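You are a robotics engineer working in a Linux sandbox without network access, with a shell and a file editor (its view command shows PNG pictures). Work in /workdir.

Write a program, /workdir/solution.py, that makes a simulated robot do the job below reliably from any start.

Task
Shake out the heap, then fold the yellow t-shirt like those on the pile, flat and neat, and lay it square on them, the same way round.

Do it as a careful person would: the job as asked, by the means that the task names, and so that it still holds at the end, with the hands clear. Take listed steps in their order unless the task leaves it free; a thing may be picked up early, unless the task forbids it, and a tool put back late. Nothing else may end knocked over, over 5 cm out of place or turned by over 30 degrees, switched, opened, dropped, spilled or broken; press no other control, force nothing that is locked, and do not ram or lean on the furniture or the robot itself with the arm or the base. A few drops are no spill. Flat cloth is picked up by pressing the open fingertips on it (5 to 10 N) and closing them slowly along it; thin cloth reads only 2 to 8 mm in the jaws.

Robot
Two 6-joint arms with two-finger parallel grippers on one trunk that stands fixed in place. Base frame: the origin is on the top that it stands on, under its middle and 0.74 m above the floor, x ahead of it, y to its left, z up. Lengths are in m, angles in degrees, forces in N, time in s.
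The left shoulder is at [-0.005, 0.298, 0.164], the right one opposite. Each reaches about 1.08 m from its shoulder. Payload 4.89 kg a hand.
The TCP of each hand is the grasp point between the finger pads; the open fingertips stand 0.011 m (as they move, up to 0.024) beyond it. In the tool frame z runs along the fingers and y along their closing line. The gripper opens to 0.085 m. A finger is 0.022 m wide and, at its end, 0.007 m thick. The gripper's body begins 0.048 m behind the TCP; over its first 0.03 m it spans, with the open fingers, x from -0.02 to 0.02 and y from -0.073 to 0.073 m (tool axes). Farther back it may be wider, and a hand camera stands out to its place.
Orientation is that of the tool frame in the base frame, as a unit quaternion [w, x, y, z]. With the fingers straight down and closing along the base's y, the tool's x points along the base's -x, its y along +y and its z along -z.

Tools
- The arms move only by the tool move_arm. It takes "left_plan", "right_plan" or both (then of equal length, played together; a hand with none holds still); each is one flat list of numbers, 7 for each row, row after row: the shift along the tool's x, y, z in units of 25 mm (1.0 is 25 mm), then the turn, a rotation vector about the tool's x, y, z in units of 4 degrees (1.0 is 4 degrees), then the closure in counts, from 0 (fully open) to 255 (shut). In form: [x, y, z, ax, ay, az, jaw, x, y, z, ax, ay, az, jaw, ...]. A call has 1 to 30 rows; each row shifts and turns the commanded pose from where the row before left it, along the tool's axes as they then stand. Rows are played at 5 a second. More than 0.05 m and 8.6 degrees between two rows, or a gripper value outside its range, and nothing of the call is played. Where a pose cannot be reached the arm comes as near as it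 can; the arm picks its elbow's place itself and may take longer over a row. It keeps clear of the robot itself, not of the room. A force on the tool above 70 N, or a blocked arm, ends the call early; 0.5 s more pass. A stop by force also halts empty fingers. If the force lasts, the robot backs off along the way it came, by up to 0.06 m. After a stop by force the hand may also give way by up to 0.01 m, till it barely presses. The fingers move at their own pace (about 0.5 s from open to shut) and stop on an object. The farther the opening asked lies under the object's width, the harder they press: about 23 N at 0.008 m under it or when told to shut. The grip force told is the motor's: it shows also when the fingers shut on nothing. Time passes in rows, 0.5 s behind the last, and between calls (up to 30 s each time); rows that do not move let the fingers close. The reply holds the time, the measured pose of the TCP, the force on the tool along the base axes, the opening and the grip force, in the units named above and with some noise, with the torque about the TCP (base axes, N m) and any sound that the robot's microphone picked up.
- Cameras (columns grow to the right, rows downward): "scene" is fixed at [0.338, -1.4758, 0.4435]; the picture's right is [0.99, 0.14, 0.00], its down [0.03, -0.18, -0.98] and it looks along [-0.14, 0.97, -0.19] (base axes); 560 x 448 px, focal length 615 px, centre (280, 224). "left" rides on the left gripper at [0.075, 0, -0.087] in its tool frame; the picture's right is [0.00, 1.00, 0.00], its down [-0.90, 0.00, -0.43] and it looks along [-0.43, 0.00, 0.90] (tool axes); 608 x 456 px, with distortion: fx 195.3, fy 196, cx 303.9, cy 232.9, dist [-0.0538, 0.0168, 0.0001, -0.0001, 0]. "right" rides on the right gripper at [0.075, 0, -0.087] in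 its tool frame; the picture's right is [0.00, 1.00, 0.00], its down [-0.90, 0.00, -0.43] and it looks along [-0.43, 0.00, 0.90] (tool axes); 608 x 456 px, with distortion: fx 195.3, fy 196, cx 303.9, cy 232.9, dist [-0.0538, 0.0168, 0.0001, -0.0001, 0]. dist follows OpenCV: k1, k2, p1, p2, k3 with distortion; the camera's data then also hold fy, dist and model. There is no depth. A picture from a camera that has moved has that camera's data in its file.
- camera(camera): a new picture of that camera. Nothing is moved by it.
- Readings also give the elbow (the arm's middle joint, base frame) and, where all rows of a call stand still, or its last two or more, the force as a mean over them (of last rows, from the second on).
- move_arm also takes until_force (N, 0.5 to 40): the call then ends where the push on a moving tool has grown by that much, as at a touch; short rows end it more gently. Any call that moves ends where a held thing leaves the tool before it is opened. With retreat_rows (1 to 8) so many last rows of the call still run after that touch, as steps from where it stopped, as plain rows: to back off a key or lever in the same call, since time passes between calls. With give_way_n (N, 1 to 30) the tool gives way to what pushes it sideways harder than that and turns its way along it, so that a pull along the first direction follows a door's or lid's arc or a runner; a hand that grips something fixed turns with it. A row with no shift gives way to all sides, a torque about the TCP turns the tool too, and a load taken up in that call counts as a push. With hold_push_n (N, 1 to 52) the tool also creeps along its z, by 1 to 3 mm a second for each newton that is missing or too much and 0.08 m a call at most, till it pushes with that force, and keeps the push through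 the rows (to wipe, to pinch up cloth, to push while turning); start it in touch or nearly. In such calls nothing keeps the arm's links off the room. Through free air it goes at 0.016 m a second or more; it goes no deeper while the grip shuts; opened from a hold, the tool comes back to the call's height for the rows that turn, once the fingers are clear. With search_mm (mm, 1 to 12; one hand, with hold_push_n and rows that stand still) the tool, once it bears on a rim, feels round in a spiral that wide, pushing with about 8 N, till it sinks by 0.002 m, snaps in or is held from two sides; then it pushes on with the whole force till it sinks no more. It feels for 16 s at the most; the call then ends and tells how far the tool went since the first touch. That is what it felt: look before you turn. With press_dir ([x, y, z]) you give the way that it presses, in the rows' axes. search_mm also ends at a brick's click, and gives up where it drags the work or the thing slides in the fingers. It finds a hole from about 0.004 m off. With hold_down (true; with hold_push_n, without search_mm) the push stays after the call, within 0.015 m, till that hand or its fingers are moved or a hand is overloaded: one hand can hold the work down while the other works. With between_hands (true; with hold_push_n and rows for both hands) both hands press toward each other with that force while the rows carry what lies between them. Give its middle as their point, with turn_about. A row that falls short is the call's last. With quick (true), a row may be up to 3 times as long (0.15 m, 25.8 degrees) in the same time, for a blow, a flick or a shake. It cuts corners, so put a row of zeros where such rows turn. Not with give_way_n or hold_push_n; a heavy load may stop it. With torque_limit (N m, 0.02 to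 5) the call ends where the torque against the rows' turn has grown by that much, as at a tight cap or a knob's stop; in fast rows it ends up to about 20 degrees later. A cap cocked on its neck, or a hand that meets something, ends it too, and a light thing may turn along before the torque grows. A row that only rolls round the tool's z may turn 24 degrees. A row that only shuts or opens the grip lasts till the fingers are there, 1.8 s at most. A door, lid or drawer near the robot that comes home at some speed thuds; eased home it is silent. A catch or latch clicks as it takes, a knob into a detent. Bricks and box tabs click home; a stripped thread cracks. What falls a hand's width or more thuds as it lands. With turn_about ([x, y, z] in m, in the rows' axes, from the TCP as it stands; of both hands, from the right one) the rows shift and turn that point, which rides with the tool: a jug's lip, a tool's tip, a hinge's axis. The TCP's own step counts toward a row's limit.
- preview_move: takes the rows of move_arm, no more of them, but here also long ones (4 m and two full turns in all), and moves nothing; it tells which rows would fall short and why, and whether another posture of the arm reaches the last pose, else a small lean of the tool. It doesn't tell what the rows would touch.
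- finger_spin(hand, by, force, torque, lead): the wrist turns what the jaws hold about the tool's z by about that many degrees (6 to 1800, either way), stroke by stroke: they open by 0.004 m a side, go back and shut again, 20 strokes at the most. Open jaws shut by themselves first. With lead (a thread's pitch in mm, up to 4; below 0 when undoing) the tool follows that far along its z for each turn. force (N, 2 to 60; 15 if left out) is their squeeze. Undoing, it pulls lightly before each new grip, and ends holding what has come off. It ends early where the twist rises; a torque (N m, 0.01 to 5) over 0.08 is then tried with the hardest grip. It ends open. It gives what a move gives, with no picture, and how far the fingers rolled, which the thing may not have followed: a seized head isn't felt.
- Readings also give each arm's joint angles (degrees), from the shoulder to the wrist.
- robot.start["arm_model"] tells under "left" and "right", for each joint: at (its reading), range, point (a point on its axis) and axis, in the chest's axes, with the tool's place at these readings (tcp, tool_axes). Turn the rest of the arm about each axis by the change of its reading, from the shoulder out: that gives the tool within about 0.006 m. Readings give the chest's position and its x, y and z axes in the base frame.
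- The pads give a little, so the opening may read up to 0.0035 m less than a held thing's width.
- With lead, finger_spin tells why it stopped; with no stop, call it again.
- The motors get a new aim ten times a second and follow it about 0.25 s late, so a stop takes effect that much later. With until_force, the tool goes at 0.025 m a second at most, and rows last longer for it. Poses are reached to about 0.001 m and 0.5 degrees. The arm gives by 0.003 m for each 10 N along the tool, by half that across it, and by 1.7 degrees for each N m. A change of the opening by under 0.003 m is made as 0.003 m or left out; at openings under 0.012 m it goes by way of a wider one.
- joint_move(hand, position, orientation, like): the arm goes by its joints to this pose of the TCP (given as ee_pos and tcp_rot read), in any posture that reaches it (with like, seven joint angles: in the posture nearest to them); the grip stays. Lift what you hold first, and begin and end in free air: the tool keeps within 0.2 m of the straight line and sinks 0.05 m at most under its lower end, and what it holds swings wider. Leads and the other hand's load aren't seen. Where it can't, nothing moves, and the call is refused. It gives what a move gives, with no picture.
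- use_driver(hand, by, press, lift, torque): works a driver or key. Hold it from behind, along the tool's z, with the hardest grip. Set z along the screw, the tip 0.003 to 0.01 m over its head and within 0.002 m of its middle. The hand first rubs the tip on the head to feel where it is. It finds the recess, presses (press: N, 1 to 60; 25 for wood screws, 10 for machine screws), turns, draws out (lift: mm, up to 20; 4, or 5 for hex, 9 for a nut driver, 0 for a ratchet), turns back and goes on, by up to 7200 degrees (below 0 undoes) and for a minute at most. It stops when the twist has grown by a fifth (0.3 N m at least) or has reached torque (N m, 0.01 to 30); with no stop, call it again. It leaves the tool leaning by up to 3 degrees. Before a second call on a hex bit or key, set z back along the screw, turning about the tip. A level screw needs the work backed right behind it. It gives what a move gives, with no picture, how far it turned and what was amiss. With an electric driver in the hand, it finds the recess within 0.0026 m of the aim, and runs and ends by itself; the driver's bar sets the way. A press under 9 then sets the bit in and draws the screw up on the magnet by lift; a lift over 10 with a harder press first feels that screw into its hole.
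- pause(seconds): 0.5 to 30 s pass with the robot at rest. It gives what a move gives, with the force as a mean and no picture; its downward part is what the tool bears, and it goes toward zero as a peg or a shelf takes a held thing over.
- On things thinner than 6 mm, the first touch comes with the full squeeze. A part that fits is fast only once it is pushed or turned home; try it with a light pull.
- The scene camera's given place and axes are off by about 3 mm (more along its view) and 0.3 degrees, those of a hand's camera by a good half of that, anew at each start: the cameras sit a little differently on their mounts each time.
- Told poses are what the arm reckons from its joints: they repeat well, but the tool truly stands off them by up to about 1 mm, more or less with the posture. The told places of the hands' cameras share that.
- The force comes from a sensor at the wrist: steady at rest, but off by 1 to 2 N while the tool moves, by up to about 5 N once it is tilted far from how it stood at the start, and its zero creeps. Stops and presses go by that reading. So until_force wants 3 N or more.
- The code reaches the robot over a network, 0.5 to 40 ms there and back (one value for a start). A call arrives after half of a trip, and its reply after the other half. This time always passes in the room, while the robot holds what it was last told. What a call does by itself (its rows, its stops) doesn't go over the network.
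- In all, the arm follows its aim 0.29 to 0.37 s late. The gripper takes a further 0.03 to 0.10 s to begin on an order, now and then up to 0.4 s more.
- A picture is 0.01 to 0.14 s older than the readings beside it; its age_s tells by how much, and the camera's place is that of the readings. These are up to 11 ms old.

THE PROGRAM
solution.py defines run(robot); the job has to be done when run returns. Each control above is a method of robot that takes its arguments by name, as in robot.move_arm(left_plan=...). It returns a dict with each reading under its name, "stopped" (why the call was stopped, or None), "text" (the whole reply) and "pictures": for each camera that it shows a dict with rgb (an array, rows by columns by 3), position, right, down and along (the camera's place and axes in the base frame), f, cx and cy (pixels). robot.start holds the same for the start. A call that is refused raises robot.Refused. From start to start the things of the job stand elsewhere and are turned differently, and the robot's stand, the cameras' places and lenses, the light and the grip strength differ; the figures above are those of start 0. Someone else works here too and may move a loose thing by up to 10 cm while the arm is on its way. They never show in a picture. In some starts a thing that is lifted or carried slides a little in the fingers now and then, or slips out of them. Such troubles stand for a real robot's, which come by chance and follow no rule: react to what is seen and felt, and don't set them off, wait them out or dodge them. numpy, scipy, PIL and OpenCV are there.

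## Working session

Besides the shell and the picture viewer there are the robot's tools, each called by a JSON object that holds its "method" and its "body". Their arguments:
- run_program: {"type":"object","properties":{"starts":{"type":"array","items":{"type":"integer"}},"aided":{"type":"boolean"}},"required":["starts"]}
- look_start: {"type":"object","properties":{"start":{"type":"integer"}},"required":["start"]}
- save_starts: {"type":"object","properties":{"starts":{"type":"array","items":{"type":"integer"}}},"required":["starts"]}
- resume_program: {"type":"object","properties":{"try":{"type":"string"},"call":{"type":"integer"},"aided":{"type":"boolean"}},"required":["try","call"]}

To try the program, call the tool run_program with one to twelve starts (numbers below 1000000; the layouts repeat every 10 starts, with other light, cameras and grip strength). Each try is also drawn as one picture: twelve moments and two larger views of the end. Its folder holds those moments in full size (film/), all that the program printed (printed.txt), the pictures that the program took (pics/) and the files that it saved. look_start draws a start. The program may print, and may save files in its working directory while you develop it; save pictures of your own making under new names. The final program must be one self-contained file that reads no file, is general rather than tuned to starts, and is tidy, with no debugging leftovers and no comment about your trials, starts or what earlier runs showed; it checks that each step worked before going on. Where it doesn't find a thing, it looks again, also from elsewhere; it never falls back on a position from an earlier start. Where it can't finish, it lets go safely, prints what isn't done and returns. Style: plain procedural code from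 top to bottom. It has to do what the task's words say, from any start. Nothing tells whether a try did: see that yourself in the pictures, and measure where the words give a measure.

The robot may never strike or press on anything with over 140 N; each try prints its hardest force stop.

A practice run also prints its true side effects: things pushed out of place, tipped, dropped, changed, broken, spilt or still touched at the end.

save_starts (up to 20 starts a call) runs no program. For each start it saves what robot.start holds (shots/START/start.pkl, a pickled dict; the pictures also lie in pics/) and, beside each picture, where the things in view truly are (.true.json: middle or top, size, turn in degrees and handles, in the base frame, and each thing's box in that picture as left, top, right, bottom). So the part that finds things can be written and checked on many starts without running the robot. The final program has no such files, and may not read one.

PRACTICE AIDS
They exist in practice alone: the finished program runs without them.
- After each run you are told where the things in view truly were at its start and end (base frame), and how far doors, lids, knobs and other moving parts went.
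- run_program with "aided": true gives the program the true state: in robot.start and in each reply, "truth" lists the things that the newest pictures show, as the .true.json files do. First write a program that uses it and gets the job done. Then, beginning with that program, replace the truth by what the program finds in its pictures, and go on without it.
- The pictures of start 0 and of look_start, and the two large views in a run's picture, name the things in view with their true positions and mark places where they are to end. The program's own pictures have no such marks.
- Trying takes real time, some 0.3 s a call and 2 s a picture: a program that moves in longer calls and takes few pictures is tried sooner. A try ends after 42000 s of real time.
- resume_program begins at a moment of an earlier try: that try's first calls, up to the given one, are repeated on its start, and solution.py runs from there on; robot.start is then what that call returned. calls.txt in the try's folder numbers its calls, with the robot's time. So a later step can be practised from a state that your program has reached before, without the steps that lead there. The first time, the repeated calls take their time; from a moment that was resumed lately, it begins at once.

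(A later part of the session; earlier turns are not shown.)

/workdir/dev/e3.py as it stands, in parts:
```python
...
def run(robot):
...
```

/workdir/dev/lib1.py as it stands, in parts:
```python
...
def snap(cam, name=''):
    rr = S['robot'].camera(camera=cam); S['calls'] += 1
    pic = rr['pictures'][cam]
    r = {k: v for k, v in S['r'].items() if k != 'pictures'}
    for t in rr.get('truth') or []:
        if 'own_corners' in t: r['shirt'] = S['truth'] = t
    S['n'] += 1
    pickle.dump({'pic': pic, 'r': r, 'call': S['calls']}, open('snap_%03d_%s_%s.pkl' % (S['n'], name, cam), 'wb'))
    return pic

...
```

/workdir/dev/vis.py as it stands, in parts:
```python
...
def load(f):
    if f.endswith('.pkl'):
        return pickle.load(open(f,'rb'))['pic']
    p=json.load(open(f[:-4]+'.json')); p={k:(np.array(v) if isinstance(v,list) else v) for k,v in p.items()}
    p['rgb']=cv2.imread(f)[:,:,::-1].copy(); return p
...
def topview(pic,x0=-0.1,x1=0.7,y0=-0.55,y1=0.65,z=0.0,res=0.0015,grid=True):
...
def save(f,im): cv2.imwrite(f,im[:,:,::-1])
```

```bash
cd /workdir; cat runs/006_start18/printed.txt | grep -v STOPPED | cut -c1-200; ls runs/006_start18 | tr '\n' ' '; ls runs/006_start15 runs/006_start23 | head -20; tail -3 runs/006_start15/printed.txt runs/006_start23/printed.txt | cut -c1-200
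```

```text
{'gap': 0.04, 'force': False, 'dz': -0.002, 'rows': 3, 'shake': 2}
hover      t=5.8 real=41  | l [0.2097, -0.1341, 0.053] F [0.2, 0.2, 0.2] gap 0.0403  | r [0.1998, -0.8994, 0.3999] F [0.5, 0.4, 0.0] gap 0.0853
   >> stopped in row 1 (left hand): the force on the tool changed by as much as was asked; the commanded pose now lies on the row's line, as far along as the tool got
touch      t=8.0 real=216  | l [0.21, -0.1346, 0.0265] F [0.2, 0.6, 3.7] gap 0.0397  | r [0.1998, -0.8995, 0.3999] F [0.4, 0.5, 0.2] gap 0.0853
shut       t=15.1 real=835  | l [0.2103, -0.1348, 0.027] F [-0.3, 1.3, 6.0] gap 0.0053  | r [0.1998, -0.8994, 0.3999] F [0.5, 0.4, 0.1] gap 0.0853
up1        t=20.3 real=1071  | l [0.4488, -0.15, 0.5483] F [0.1, 2.0, 0.7] gap 0.0053  | r [0.4205, -0.6202, 0.2998] F [-1.4, -0.1, 7.5] gap 0.0853
shaken     t=22.3 real=1144  | l [0.4489, -0.1505, 0.549] F [0.5, 2.4, 1.7] gap 0.0053  | r [0.4203, -0.6201, 0.3001] F [-1.4, 0.3, 7.8] gap 0.0853
TRUTH c1 hang [[0.442, -0.237, 0.094], [0.456, -0.086, 0.251], [0.441, -0.185, 0.509], [0.492, -0.133, 0.089]] neck [0.383, -0.137, 0.313] open 0.11 top 0.554
laid1      t=26.2 real=1314  | l [0.4497, 0.3291, 0.0483] F [0.2, 0.0, 0.3] gap 0.0053  | r [0.4999, -0.2996, 0.3801] F [-0.1, -0.3, 0.0] gap 0.0853
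look1      t=31.1 real=1413  | l [0.4204, 0.6193, 0.3006] F [0.6, 2.9, 2.6] gap 0.0853  | r [0.4993, -0.02, 0.3799] F [-0.2, -0.1, 0.3] gap 0.0853
TRUTH c1 flat [[0.423, -0.067, 0.014], [0.516, 0.148, 0.001], [0.442, 0.374, 0.001], [0.463, -0.003, 0.001]] neck [0.473, 0.239, 0.002] open 0.3 top 0.045
hover      t=34.5 real=1434  | l [0.4206, 0.619, 0.3004] F [0.4, 2.7, 2.5] gap 0.0853  | r [0.4205, -0.0447, 0.0407] F [-0.1, 0.1, 0.3] gap 0.0399
touch      t=35.7 real=1462  | l [0.4206, 0.6189, 0.3004] F [0.4, 2.9, 2.5] gap 0.0853  | r [0.4201, -0.044, 0.023] F [0.1, -1.7, 6.1] gap 0.0403
shut       t=42.2 real=1736  | l [0.4205, 0.619, 0.3004] F [0.5, 2.9, 2.4] gap 0.0853  | r [0.4184, -0.0446, 0.0246] F [-4.7, -0.1, 13.9] gap 0.0040
up2        t=45.8 real=1886  | l [0.4206, 0.6189, 0.3004] F [0.5, 3.0, 2.5] gap 0.0853  | r [0.4488, 0.1507, 0.5944] F [-0.9, -0.2, 6.4] gap 0.0040
shaken     t=47.7 real=1961  | l [0.4206, 0.6189, 0.3004] F [0.5, 2.5, 2.7] gap 0.0853  | r [0.4488, 0.1508, 0.5954] F [-0.4, 0.0, 6.6] gap 0.0040
TRUTH c2 hang [[0.45, 0.148, 0.572], [0.453, 0.152, 0.389], [0.409, 0.271, 0.164], [0.46, 0.126, 0.298]] neck [0.494, 0.233, 0.204] open 0.1 top 0.617
laid2      t=52.1 real=2138  | l [0.4996, 0.0996, 0.38] F [-0.2, 0.7, -0.2] gap 0.0853  | r [0.4519, -0.3599, 0.0487] F [0.2, 0.0, 0.0] gap 0.0040
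TRUTH c2 flat [[0.454, -0.38, 0.038], [0.489, -0.171, 0.001], [0.397, 0.091, 0.008], [0.433, -0.121, 0.001]] neck [0.479, 0.021, 0.007] open 0.34 top 0.061
hover      t=55.6 real=2280  | l [0.4042, 0.0711, 0.0404] F [-0.1, 0.2, 0.3] gap 0.0399  | r [0.4519, -0.3599, 0.0488] F [0.1, 0.1, 0.2] gap 0.0040
touch      t=56.8 real=2325  | l [0.4037, 0.0726, 0.0243] F [0.3, -0.3, 8.2] gap 0.0403  | r [0.4519, -0.3599, 0.0489] F [-0.1, 0.3, 0.3] gap 0.0040
shut       t=59.1 real=2440  | l [0.4033, 0.0714, 0.026] F [-2.4, 0.4, 19.2] gap 0.0040  | r [0.4519, -0.36, 0.0489] F [-0.1, 0.2, 0.4] gap 0.0040
up         t=61.9 real=2552  | l [0.36, 0.1168, 0.443] F [0.5, 0.8, 0.7] gap 0.0040  | r [0.3598, -0.2774, 0.4503] F [0.4, 0.2, 2.1] gap 0.0040
taut       t=65.1 real=2660  | l [0.3597, 0.1769, 0.4497] F [0.4, -1.3, 0.9] gap 0.0040  | r [0.3608, -0.3372, 0.4493] F [0.4, 2.5, 2.4] gap 0.0040
TRUTH c3 hang [[0.363, -0.353, 0.433], [0.381, -0.128, 0.295], [0.359, 0.186, 0.423], [0.36, -0.188, 0.162]] neck [0.36, 0.051, 0.246] open 0.14 top 0.466
width 0.5141
shaken     t=68.1 real=2842  | l [0.3603, 0.1715, 0.45] F [0.3, 0.0, 0.7] gap 0.0040  | r [0.3604, -0.331, 0.4497] F [0.3, 1.2, 2.1] gap 0.0040
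laid       t=71.9 real=3262  | l [0.6097, 0.1717, 0.0394] F [0.1, 0.1, 1.1] gap 0.0040  | r [0.6071, -0.3303, 0.0393] F [0.5, 1.2, 2.5] gap 0.0040
free       t=74.0 real=3482  | l [0.6002, 0.2016, 0.1403] F [0.5, 0.8, 1.1] gap 0.0399  | r [0.6001, -0.3613, 0.1397] F [0.5, 0.6, 2.5] gap 0.0399
look       t=77.2 real=3528  | l [0.5007, -0.021, 0.4193] F [0.4, 0.7, 0.3] gap 0.0853  | r [0.4508, -0.5999, 0.3504] F [0.6, 0.1, -0.1] gap 0.0853
TRUTH c3 flat [[0.636, -0.342, 0.003], [0.514, -0.132, 0.002], [0.614, 0.183, 0.006], [0.416, -0.188, 0.001]] neck [0.439, 0.05, 0.002] open 0.62 top 0.029
{'left': (array([0.61 , 0.161]), np.float64(-94.22404226069919)), 'right': (array([ 0.431, -0.172]), np.float64(45.64789686200521))}
hover      t=81.2 real=3605  | l [0.6096, 0.1613, 0.0408] F [0.3, 0.1, 0.1] gap 0.0399  | r [0.4284, -0.1708, 0.0418] F [0.4, 0.2, 0.3] gap 0.0399
touch      t=82.4 real=3730  | l [0.6107, 0.1606, 0.024] F [0.5, 0.3, 8.3] gap 0.0407  | r [0.4323, -0.173, 0.0254] F [-1.3, -1.6, 16.4] gap 0.0416
shut       t=89.4 real=4655  | l [0.6116, 0.1613, 0.026] F [2.0, 0.4, 15.5] gap 0.0048  | r [0.4324, -0.1714, 0.0281] F [1.8, 0.6, 13.6] gap 0.0067
   SHORT right 0.013 [ 0.36 -0.28  0.48] [-15.8, -25.2, 0.0, 91.6, 60.2, 70.6, -106.6]
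up         t=92.6 real=5027  | l [0.3621, 0.1196, 0.4755] F [0.3, 1.0, 1.2] gap 0.0048  | r [0.3618, -0.2821, 0.4676] F [0.1, 0.9, 2.0] gap 0.0061
   >> stopped in row 2 (right hand): the force on the tool changed by as much as was asked; the commanded pose now lies on the row's line, as far along as the tool got
taut       t=94.8 real=5208  | l [0.3621, 0.148, 0.4771] F [0.2, -1.0, 1.2] gap 0.0044  | r [0.3613, -0.3099, 0.4737] F [0.0, 1.8, 2.7] gap 0.0057
TRUTH c4 hang [[0.37, -0.274, 0.176], [0.362, 0.02, 0.17], [0.359, 0.165, 0.455], [0.362, -0.324, 0.445]] neck [0.348, -0.076, 0.383] open 0.12 top 0.476
width 0.4579
shaken     t=97.8 real=5433  | l [0.3597, 0.1432, 0.4804] F [-0.1, -0.3, 1.0] gap 0.0044  | r [0.3601, -0.3023, 0.4796] F [0.2, 1.1, 2.1] gap 0.0057
laid       t=101.6 real=5809  | l [0.6066, 0.1425, 0.0387] F [0.5, 0.0, 1.2] gap 0.0044  | r [0.6095, -0.3023, 0.0409] F [0.2, 1.2, 2.9] gap 0.0061
free       t=103.7 real=5972  | l [0.6011, 0.1735, 0.14] F [0.6, 0.8, 1.0] gap 0.0403  | r [0.6004, -0.3326, 0.1397] F [0.5, 0.2, 2.9] gap 0.0399
look       t=106.8 real=5988  | l [0.4993, -0.0203, 0.4191] F [0.0, 0.4, 0.2] gap 0.0853  | r [0.4498, -0.5991, 0.3505] F [0.2, 0.1, -0.3] gap 0.0848
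TRUTH c4 flat [[0.424, -0.282, 0.004], [0.396, 0.014, 0.003], [0.601, 0.156, 0.019], [0.615, -0.303, 0.016]] neck [0.528, -0.072, 0.006] open 0.55 top 0.032
{'left': (array([0.415, 0.002]), np.float64(-32.28842604835717)), 'right': (array([ 0.433, -0.262]), np.float64(65.38034203282268))}
hover      t=110.0 real=6051  | l [0.4142, 0.0024, 0.0418] F [0.0, 0.2, 0.4] gap 0.0403  | r [0.4318, -0.2621, 0.0409] F [0.6, 0.4, 0.5] gap 0.0399
touch      t=111.3 real=6136  | l [0.414, 0.0021, 0.0245] F [-2.5, 1.2, 12.8] gap 0.0412  | r [0.4351, -0.2627, 0.0243] F [-1.5, -0.5, 11.9] gap 0.0407
shut       t=117.8 real=7012  | l [0.4165, 0.0006, 0.0265] F [-0.4, -2.5, 21.4] gap 0.0071  | r [0.4343, -0.2611, 0.026] F [1.1, 2.6, 21.2] gap 0.0053
up         t=120.8 real=7361  | l [0.3612, 0.037, 0.4923] F [0.6, 0.5, 0.6] gap 0.0023  | r [0.3627, -0.1988, 0.4917] F [0.8, 0.3, 2.3] gap 0.0053
   >> stopped in row 2 (right hand): the force on the tool changed by as much as was asked; the commanded pose now lies on the row's line, as far along as the tool got
taut       t=123.0 real=7554  | l [0.3605, 0.0669, 0.496] F [0.5, -1.7, 1.1] gap 0.0023  | r [0.3613, -0.228, 0.496] F [0.4, 2.3, 2.3] gap 0.0053
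TRUTH c5 hang [[0.362, -0.241, 0.467], [0.357, 0.076, 0.47], [0.322, 0.058, 0.166], [0.334, -0.22, 0.175]] neck [0.368, -0.047, 0.103] open 0.14 top 0.491
width 0.2949
shaken     t=126.0 real=7799  | l [0.3602, 0.0607, 0.5] F [0.1, -0.7, 0.9] gap 0.0023  | r [0.3603, -0.2212, 0.5] F [0.4, 1.2, 1.9] gap 0.0053
laid       t=130.0 real=8102  | l [0.6088, 0.0618, 0.0382] F [0.0, -0.2, 1.3] gap 0.0023  | r [0.6083, -0.2202, 0.0398] F [0.1, 1.5, 2.9] gap 0.0053
free       t=132.2 real=8212  | l [0.5998, 0.0915, 0.14] F [-0.2, 0.6, 1.2] gap 0.0403  | r [0.5998, -0.2522, 0.1398] F [0.7, 0.3, 2.6] gap 0.0399
look       t=135.3 real=8226  | l [0.4991, -0.019, 0.4195] F [0.2, -0.1, 0.0] gap 0.0848  | r [0.4489, -0.5998, 0.3494] F [0.7, 0.5, 0.3] gap 0.0853
TRUTH c5 flat [[0.595, -0.212, 0.016], [0.595, 0.076, 0.018], [0.379, 0.088, 0.001], [0.412, -0.246, 0.005]] neck [0.292, -0.046, 0.003] open 0.63 top 0.038
end        t=135.3 real=8249  | l [0.4991, -0.019, 0.4195] F [0.2, -0.1, 0.0] gap 0.0848  | r [0.4489, -0.5998, 0.3494] F [0.7, 0.5, 0.3] gap 0.0853
calls.txt film film.png pics printed.txt snap_001_heap_left.pkl snap_002_hover_left.pkl snap_003_shut_left.pkl snap_004_c1hang_right.pkl snap_005_c1hang_left.pkl snap_006_c1hang_scene.pkl snap_007_c1flat_right.pkl snap_008_hover_right.pkl snap_009_shut_right.pkl snap_010_c2hang_left.pkl snap_011_c2hang_right.pkl snap_012_c2hang_scene.pkl snap_013_c2flat_left.pkl snap_014_hover_left.pkl snap_015_shut_left.pkl snap_016_c3hang_left.pkl snap_017_c3hang_right.pkl snap_018_c3hang_scene.pkl snap_019_c3flat_left.pkl snap_020_c3flat_scene.pkl snap_021_hover_left.pkl snap_022_hover_right.pkl snap_023_shut_left.pkl snap_024_shut_right.pkl snap_025_c4hang_left.pkl snap_026_c4hang_right.pkl snap_027_c4hang_scene.pkl snap_028_c4flat_left.pkl snap_029_c4flat_scene.pkl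 snap_030_hover_left.pkl snap_031_hover_right.pkl snap_032_shut_left.pkl snap_033_shut_right.pkl snap_034_c5hang_left.pkl snap_035_c5hang_right.pkl snap_036_c5hang_scene.pkl snap_037_c5flat_left.pkl snap_038_c5flat_scene.pkl solution.py runs/006_start15:
pics
printed.txt
snap_001_heap_left.pkl
snap_002_hover_left.pkl
snap_003_shut_left.pkl
snap_004_c1hang_right.pkl
snap_005_c1hang_left.pkl
snap_006_c1hang_scene.pkl
snap_007_c1flat_right.pkl
snap_008_hover_right.pkl
snap_009_shut_right.pkl
snap_010_c2hang_left.pkl
snap_011_c2hang_right.pkl
snap_012_c2hang_scene.pkl
snap_013_c2flat_left.pkl
snap_014_hover_left.pkl
snap_015_shut_left.pkl
snap_016_c3hang_left.pkl
snap_017_c3hang_right.pkltail: option used in invalid context -- 3
```

```bash
cd /workdir/dev; cat > sheet1.py <<'EOF'
from vis import *
import glob,sys
def tile(run,tag):
    fs=[f for f in sorted(glob.glob(f'../runs/{run}/snap_*_{tag}_*.pkl')) if 'scene' not in f]
    if not fs: return np.zeros((250,375,3),np.uint8)
    d=pickle.load(open(fs[0],'rb')); res=0.002
    im=topview(d['pic'],0.2,0.7,-0.42,0.33,z=0.004,res=res,grid=False)[:250,:375].copy()
    t=d['r'].get('shirt')
    if t:
        for p,n in zip(t['own_corners']+[t['neck']],['H0','H1','S0','S1','N']):
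            c=(int((p[1]+0.42)/res),int((p[0]-0.2)/res)); cv2.circle(im,c,2,(255,0,255),-1); cv2.putText(im,n,(c[0]+3,c[1]),0,0.4,(255,0,255))
    cv2.putText(im,run[-2:]+tag,(3,12),0,0.45,(0,0,0))
    return im
rows=[np.concatenate([tile(f'006_start{k}',t) for t in ['c1flat','c2flat','c3flat','c4flat','c5flat']],1) for k in sys.argv[2:]]
save(sys.argv[1],np.concatenate(rows,0))
EOF
python3 sheet1.py /tmp/a.png 14 16 17 18 19; python3 sheet1.py /tmp/b.png 12 13 20 21 22
```

```text
(no output)
```

View /tmp/a.png

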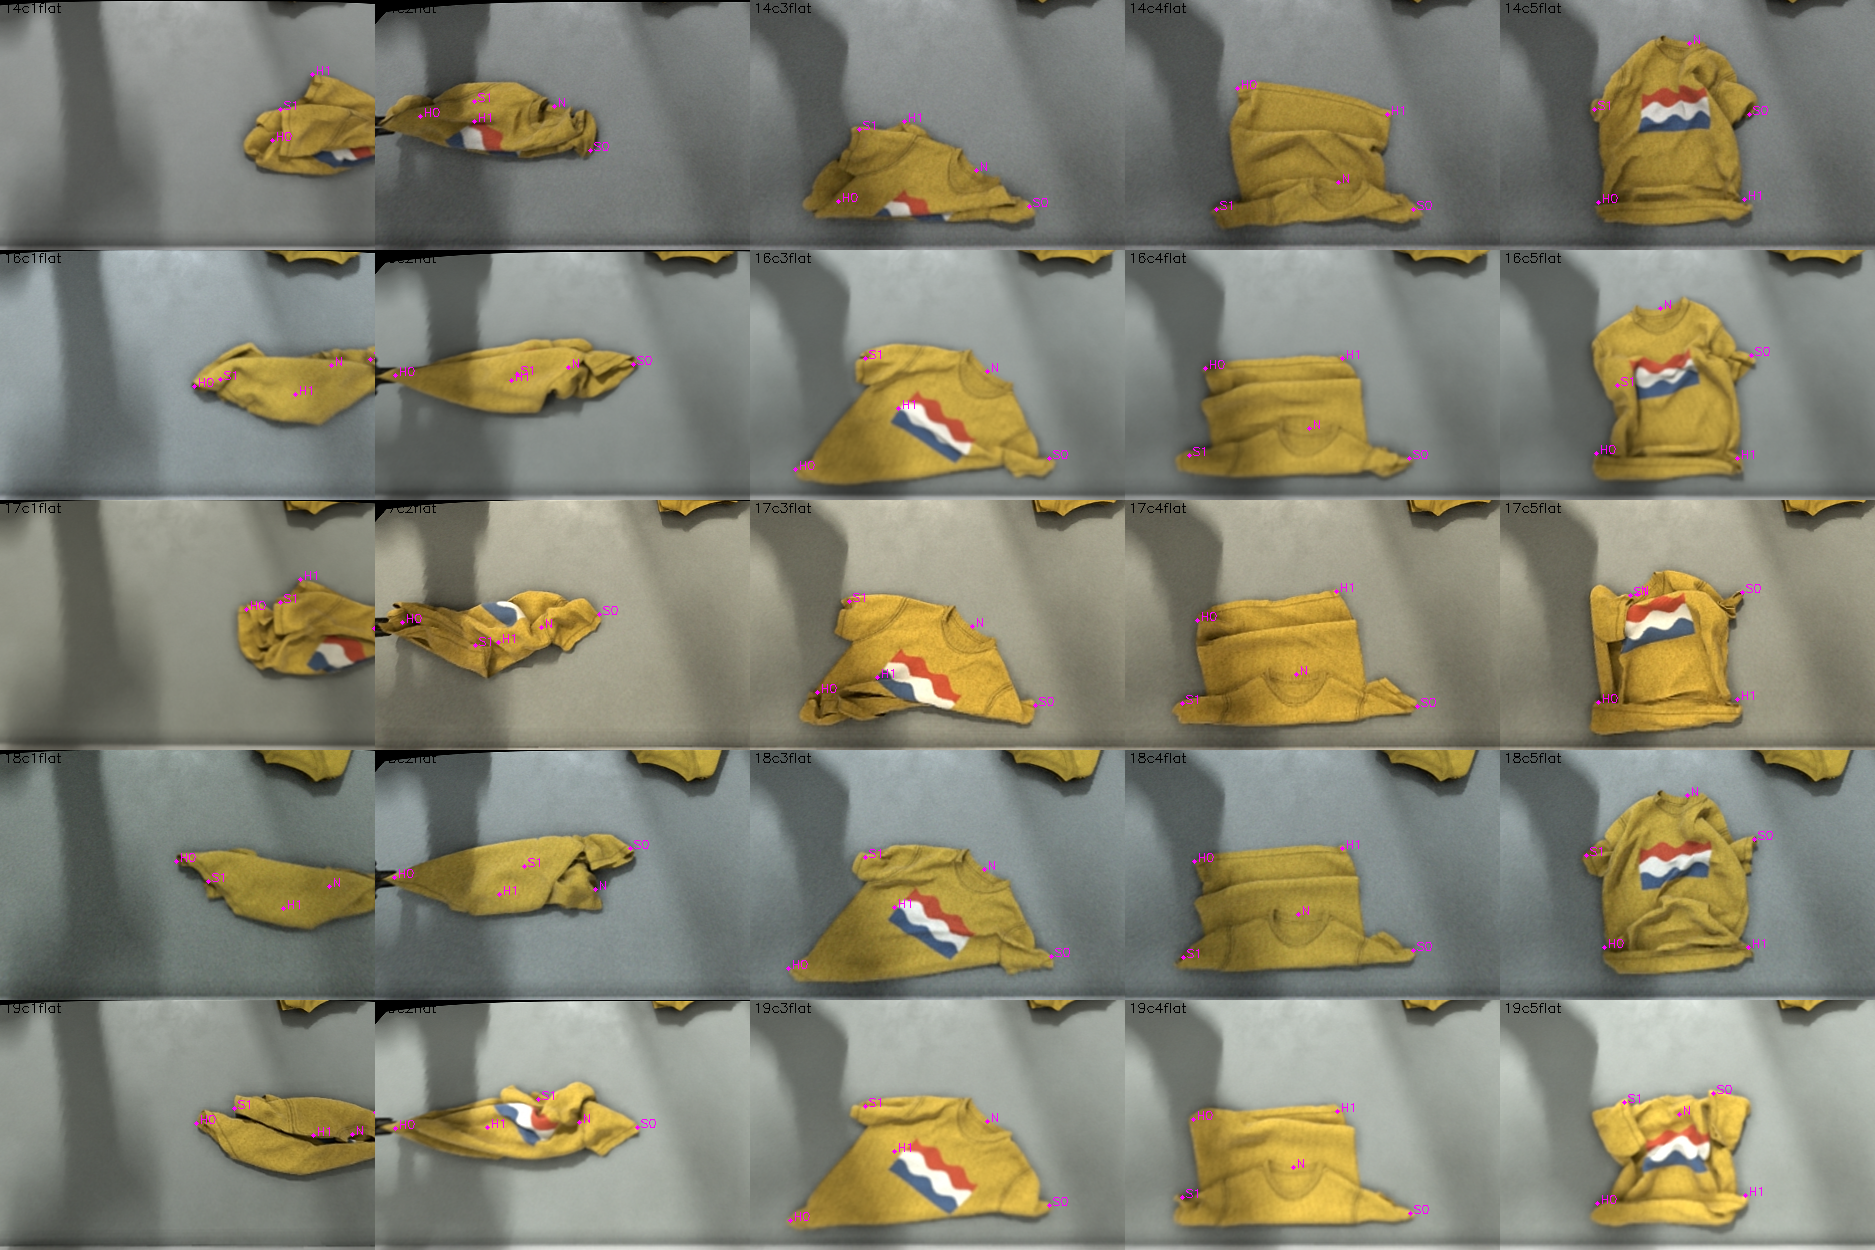

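View /tmp/b.png

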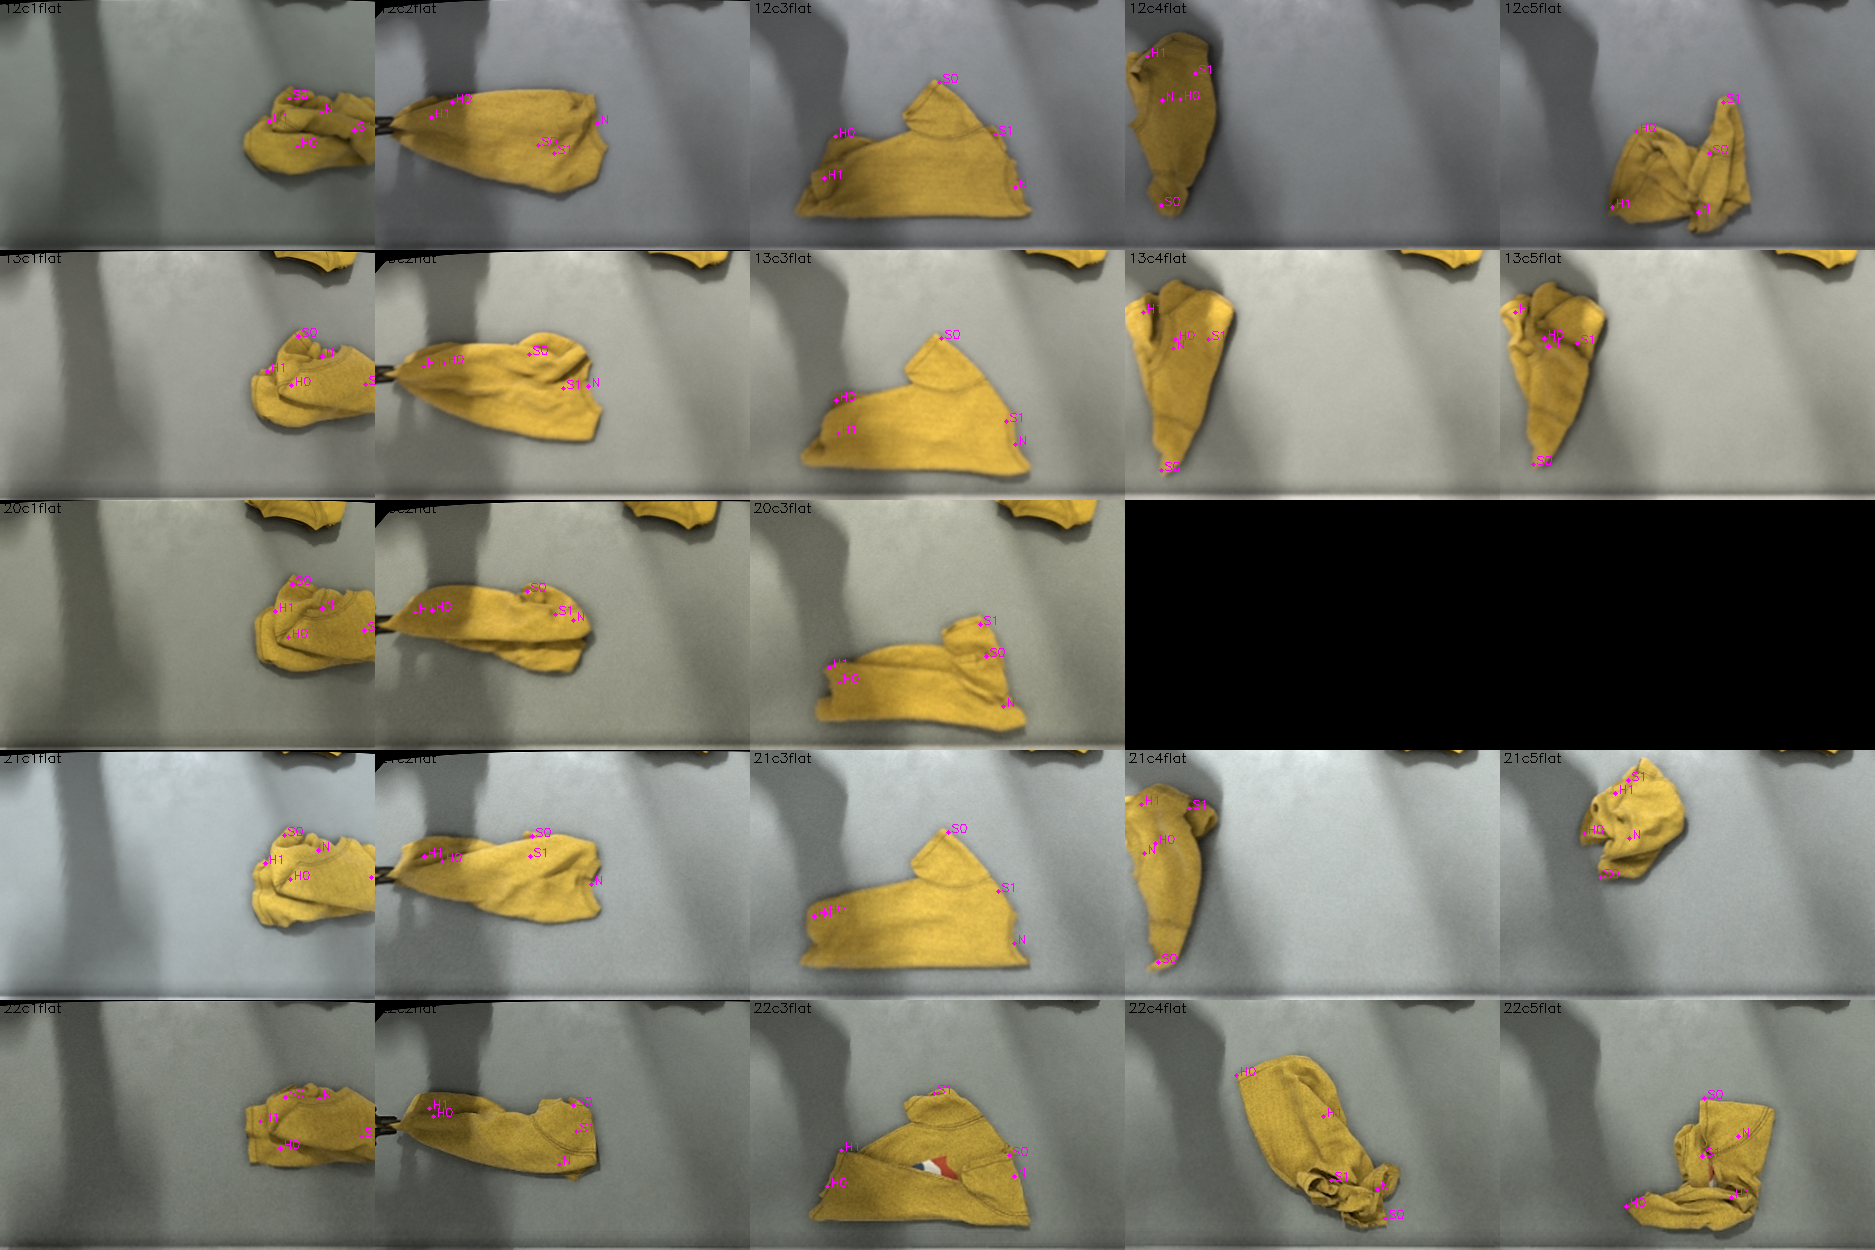

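```bash
cd /workdir; for k in 15 23; do tail -n 4 runs/006_start$k/printed.txt | cut -c1-200; done; for k in 12 13 14 16 17 18 19 20 21 22; do echo "== $k $(head -1 runs/006_start$k/printed.txt)"; grep -E '^(touch|shut)' runs/006_start$k/printed.txt | awk '{gsub("t=","",$2); gsub("real=","",$3); if($1=="touch"){t=$2;r=$3}else printf("%.1fs/%d  ",$2-t,$3-r)}'; echo; done; grep -h 'hardest\|stopped' runs/006_start22/printed.txt | sort | uniq -c | cut -c1-220
cd dev; python3 - <<'EOF'
from vis import *
import glob
def g(k,n): return load(glob.glob(f'../runs/006_start{k}/snap_*_{n}.pkl')[0])
def gi(k,i): return load(glob.glob(f'../runs/006_start{k}/snap_{i:03d}_*.pkl')[0])
def fit(im):
    o=np.zeros((456,608,3),np.uint8); o[:im.shape[0],:im.shape[1]]=im[:456,:608]; return o
ims=[gi(18,8)['rgb'],gi(18,9)['rgb'],gi(18,30)['rgb'],gi(18,32)['rgb'],g(18,'c4hang_left')['rgb'],g(19,'c4hang_scene')['rgb'],g(17,'c5hang_scene')['rgb'],g(18,'c2hang_left')['rgb'][::-1,::-1],g(14,'c5flat_scene')['rgb']]
ims=[fit(i) for i in ims]
save('/tmp/a.png',np.concatenate([np.concatenate(ims[i:i+3],1) for i in (0,3,6)]))
T=[topview(g(k,n),0.25,0.7,-0.38,0.24,z=0.006,res=0.00075) for k,n in [(17,'c3flat_left'),(19,'c3flat_left'),(14,'c5flat_left'),(13,'c3flat_left')]]
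save('/tmp/b.png',np.concatenate([np.concatenate(T[:2],1),np.concatenate(T[2:],1)]))
EOF
```

```text
TRUTH c3 flat [[0.498, -0.257, 0.011], [0.533, -0.302, 0.007], [0.358, -0.017, 0.008], [0.508, 0.088, 0.001]] neck [0.583, 0.111, 0.01] open 0.51 top 0.034
{'left': (array([0.518, 0.068]), np.float64(-63.44706818067013)), 'right': (array([ 0.38 , -0.021]), np.float64(-9.965407698841531))}
hover      t=80.9 real=4067  | l [0.5172, 0.0669, 0.0406] F [0.3, 0.0, -0.1] gap 0.0399  | r [0.3764, -0.0217, 0.0393] F [-0.2, 1.0, -0.1] gap 0.0396
touch      t=82.2 real=4180  | l [0.5181, 0.0682, 0.0259] F [-0.6, -1.0, 9.4] gap 0.0408  | r [0.3802, -0.0207, 0.0249] F [-1.5, 0.5, 8.3] gap 0.0399
   >> stops so far: 1
   SHORT left 0.02 [0.517 0.049 0.018] [21.5, 25.1, 0.0, 111.3, 138.1, 83.6, -27.5]
   SHORT right 0.04 [0.488 0.004 0.018] [28.3, 23.4, 0.0, 110.2, 136.0, 87.3, 47.2]
touch      t=97.0 real=5826  | l [0.5206, 0.0662, 0.0276] F [8.5, 59.0, -2.4] gap 0.0721  | r [0.486, -0.0253, 0.0458] F [-9.3, -59.4, 4.0] gap 0.0680
== 12 {'gap': 0.04, 'force': False, 'dz': 0.0, 'rows': 3, 'shake': 0}
2.6s/395  6.4s/344  6.6s/294  6.4s/951  3.0s/727  
== 13 {'gap': 0.06, 'force': False, 'dz': 0.0, 'rows': 6, 'shake': 1}
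3.7s/477  3.2s/178  3.1s/129  2.7s/380  0.6s/102  
== 14 {'gap': 0.085, 'force': False, 'dz': 0.0, 'rows': 3, 'shake': 2}
3.9s/443  6.1s/279  2.7s/132  6.2s/888  3.1s/300  
== 16 {'gap': 0.06, 'force': False, 'dz': -0.002, 'rows': 3, 'shake': 0}
3.7s/482  1.9s/63  2.9s/164  2.5s/162  6.1s/745  
== 17 {'gap': 0.085, 'force': False, 'dz': -0.002, 'rows': 6, 'shake': 1}
8.8s/770  7.9s/424  7.7s/623  7.6s/861  7.6s/678  
== 18 {'gap': 0.04, 'force': False, 'dz': -0.002, 'rows': 3, 'shake': 2}
7.1s/619  6.5s/274  2.3s/115  7.0s/925  6.5s/876  
== 19 {'gap': 0.06, 'force': False, 'dz': -0.002, 'rows': 6, 'shake': 3}
4.0s/469  7.5s/300  7.0s/279  7.3s/947  7.0s/889  
== 20 {'gap': 0.085, 'force': True, 'dz': 0.0, 'rows': 3, 'shake': 0}
3.8s/460  3.9s/193  3.7s/192  2.3s/19  2.8s/21  
== 21 {'gap': 0.04, 'force': True, 'dz': 0.0, 'rows': 6, 'shake': 1}
2.5s/384  8.1s/477  2.5s/176  7.3s/1151  3.5s/106  18.7s/953  
== 22 {'gap': 0.06, 'force': True, 'dz': 0.0, 'rows': 3, 'shake': 2}
3.2s/412  7.4s/383  3.0s/445  3.6s/369  3.3s/434  
      3    >> stopped in row 1 (left hand): the force on the tool changed by as much as was asked; the commanded pose now lies on the row's line, as far along as the tool got
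      2    >> stopped in row 1 (right hand): the force on the tool changed by as much as was asked; the commanded pose now lies on the row's line, as far along as the tool got
      1    >> stopped in row 13 (right hand): the force on the tool passed its limit at 90 N (the readings are from after the stop); the commanded pose is now the measured one
      1    >> stopped in row 2 (right hand): the force on the tool changed by as much as was asked; the commanded pose now lies on the row's line, as far along as the tool got
     17    >> stops so far: 1, the hardest at 90 N
      3    STOPPED stopped in row 1 (left hand): the force on the tool changed by as much as was asked; the commanded pose now lies on the row's line, as far along as the tool got
      2    STOPPED stopped in row 1 (right hand): the force on the tool changed by as much as was asked; the commanded pose now lies on the row's line, as far along as the tool got
      1    STOPPED stopped in row 13 (right hand): the force on the tool passed its limit at 90 N (the readings are from after the stop); the commanded pose is now the measured one
      1    STOPPED stopped in row 2 (right hand): the force on the tool changed by as much as was asked; the commanded pose now lies on the row's line, as far along as the tool got
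```

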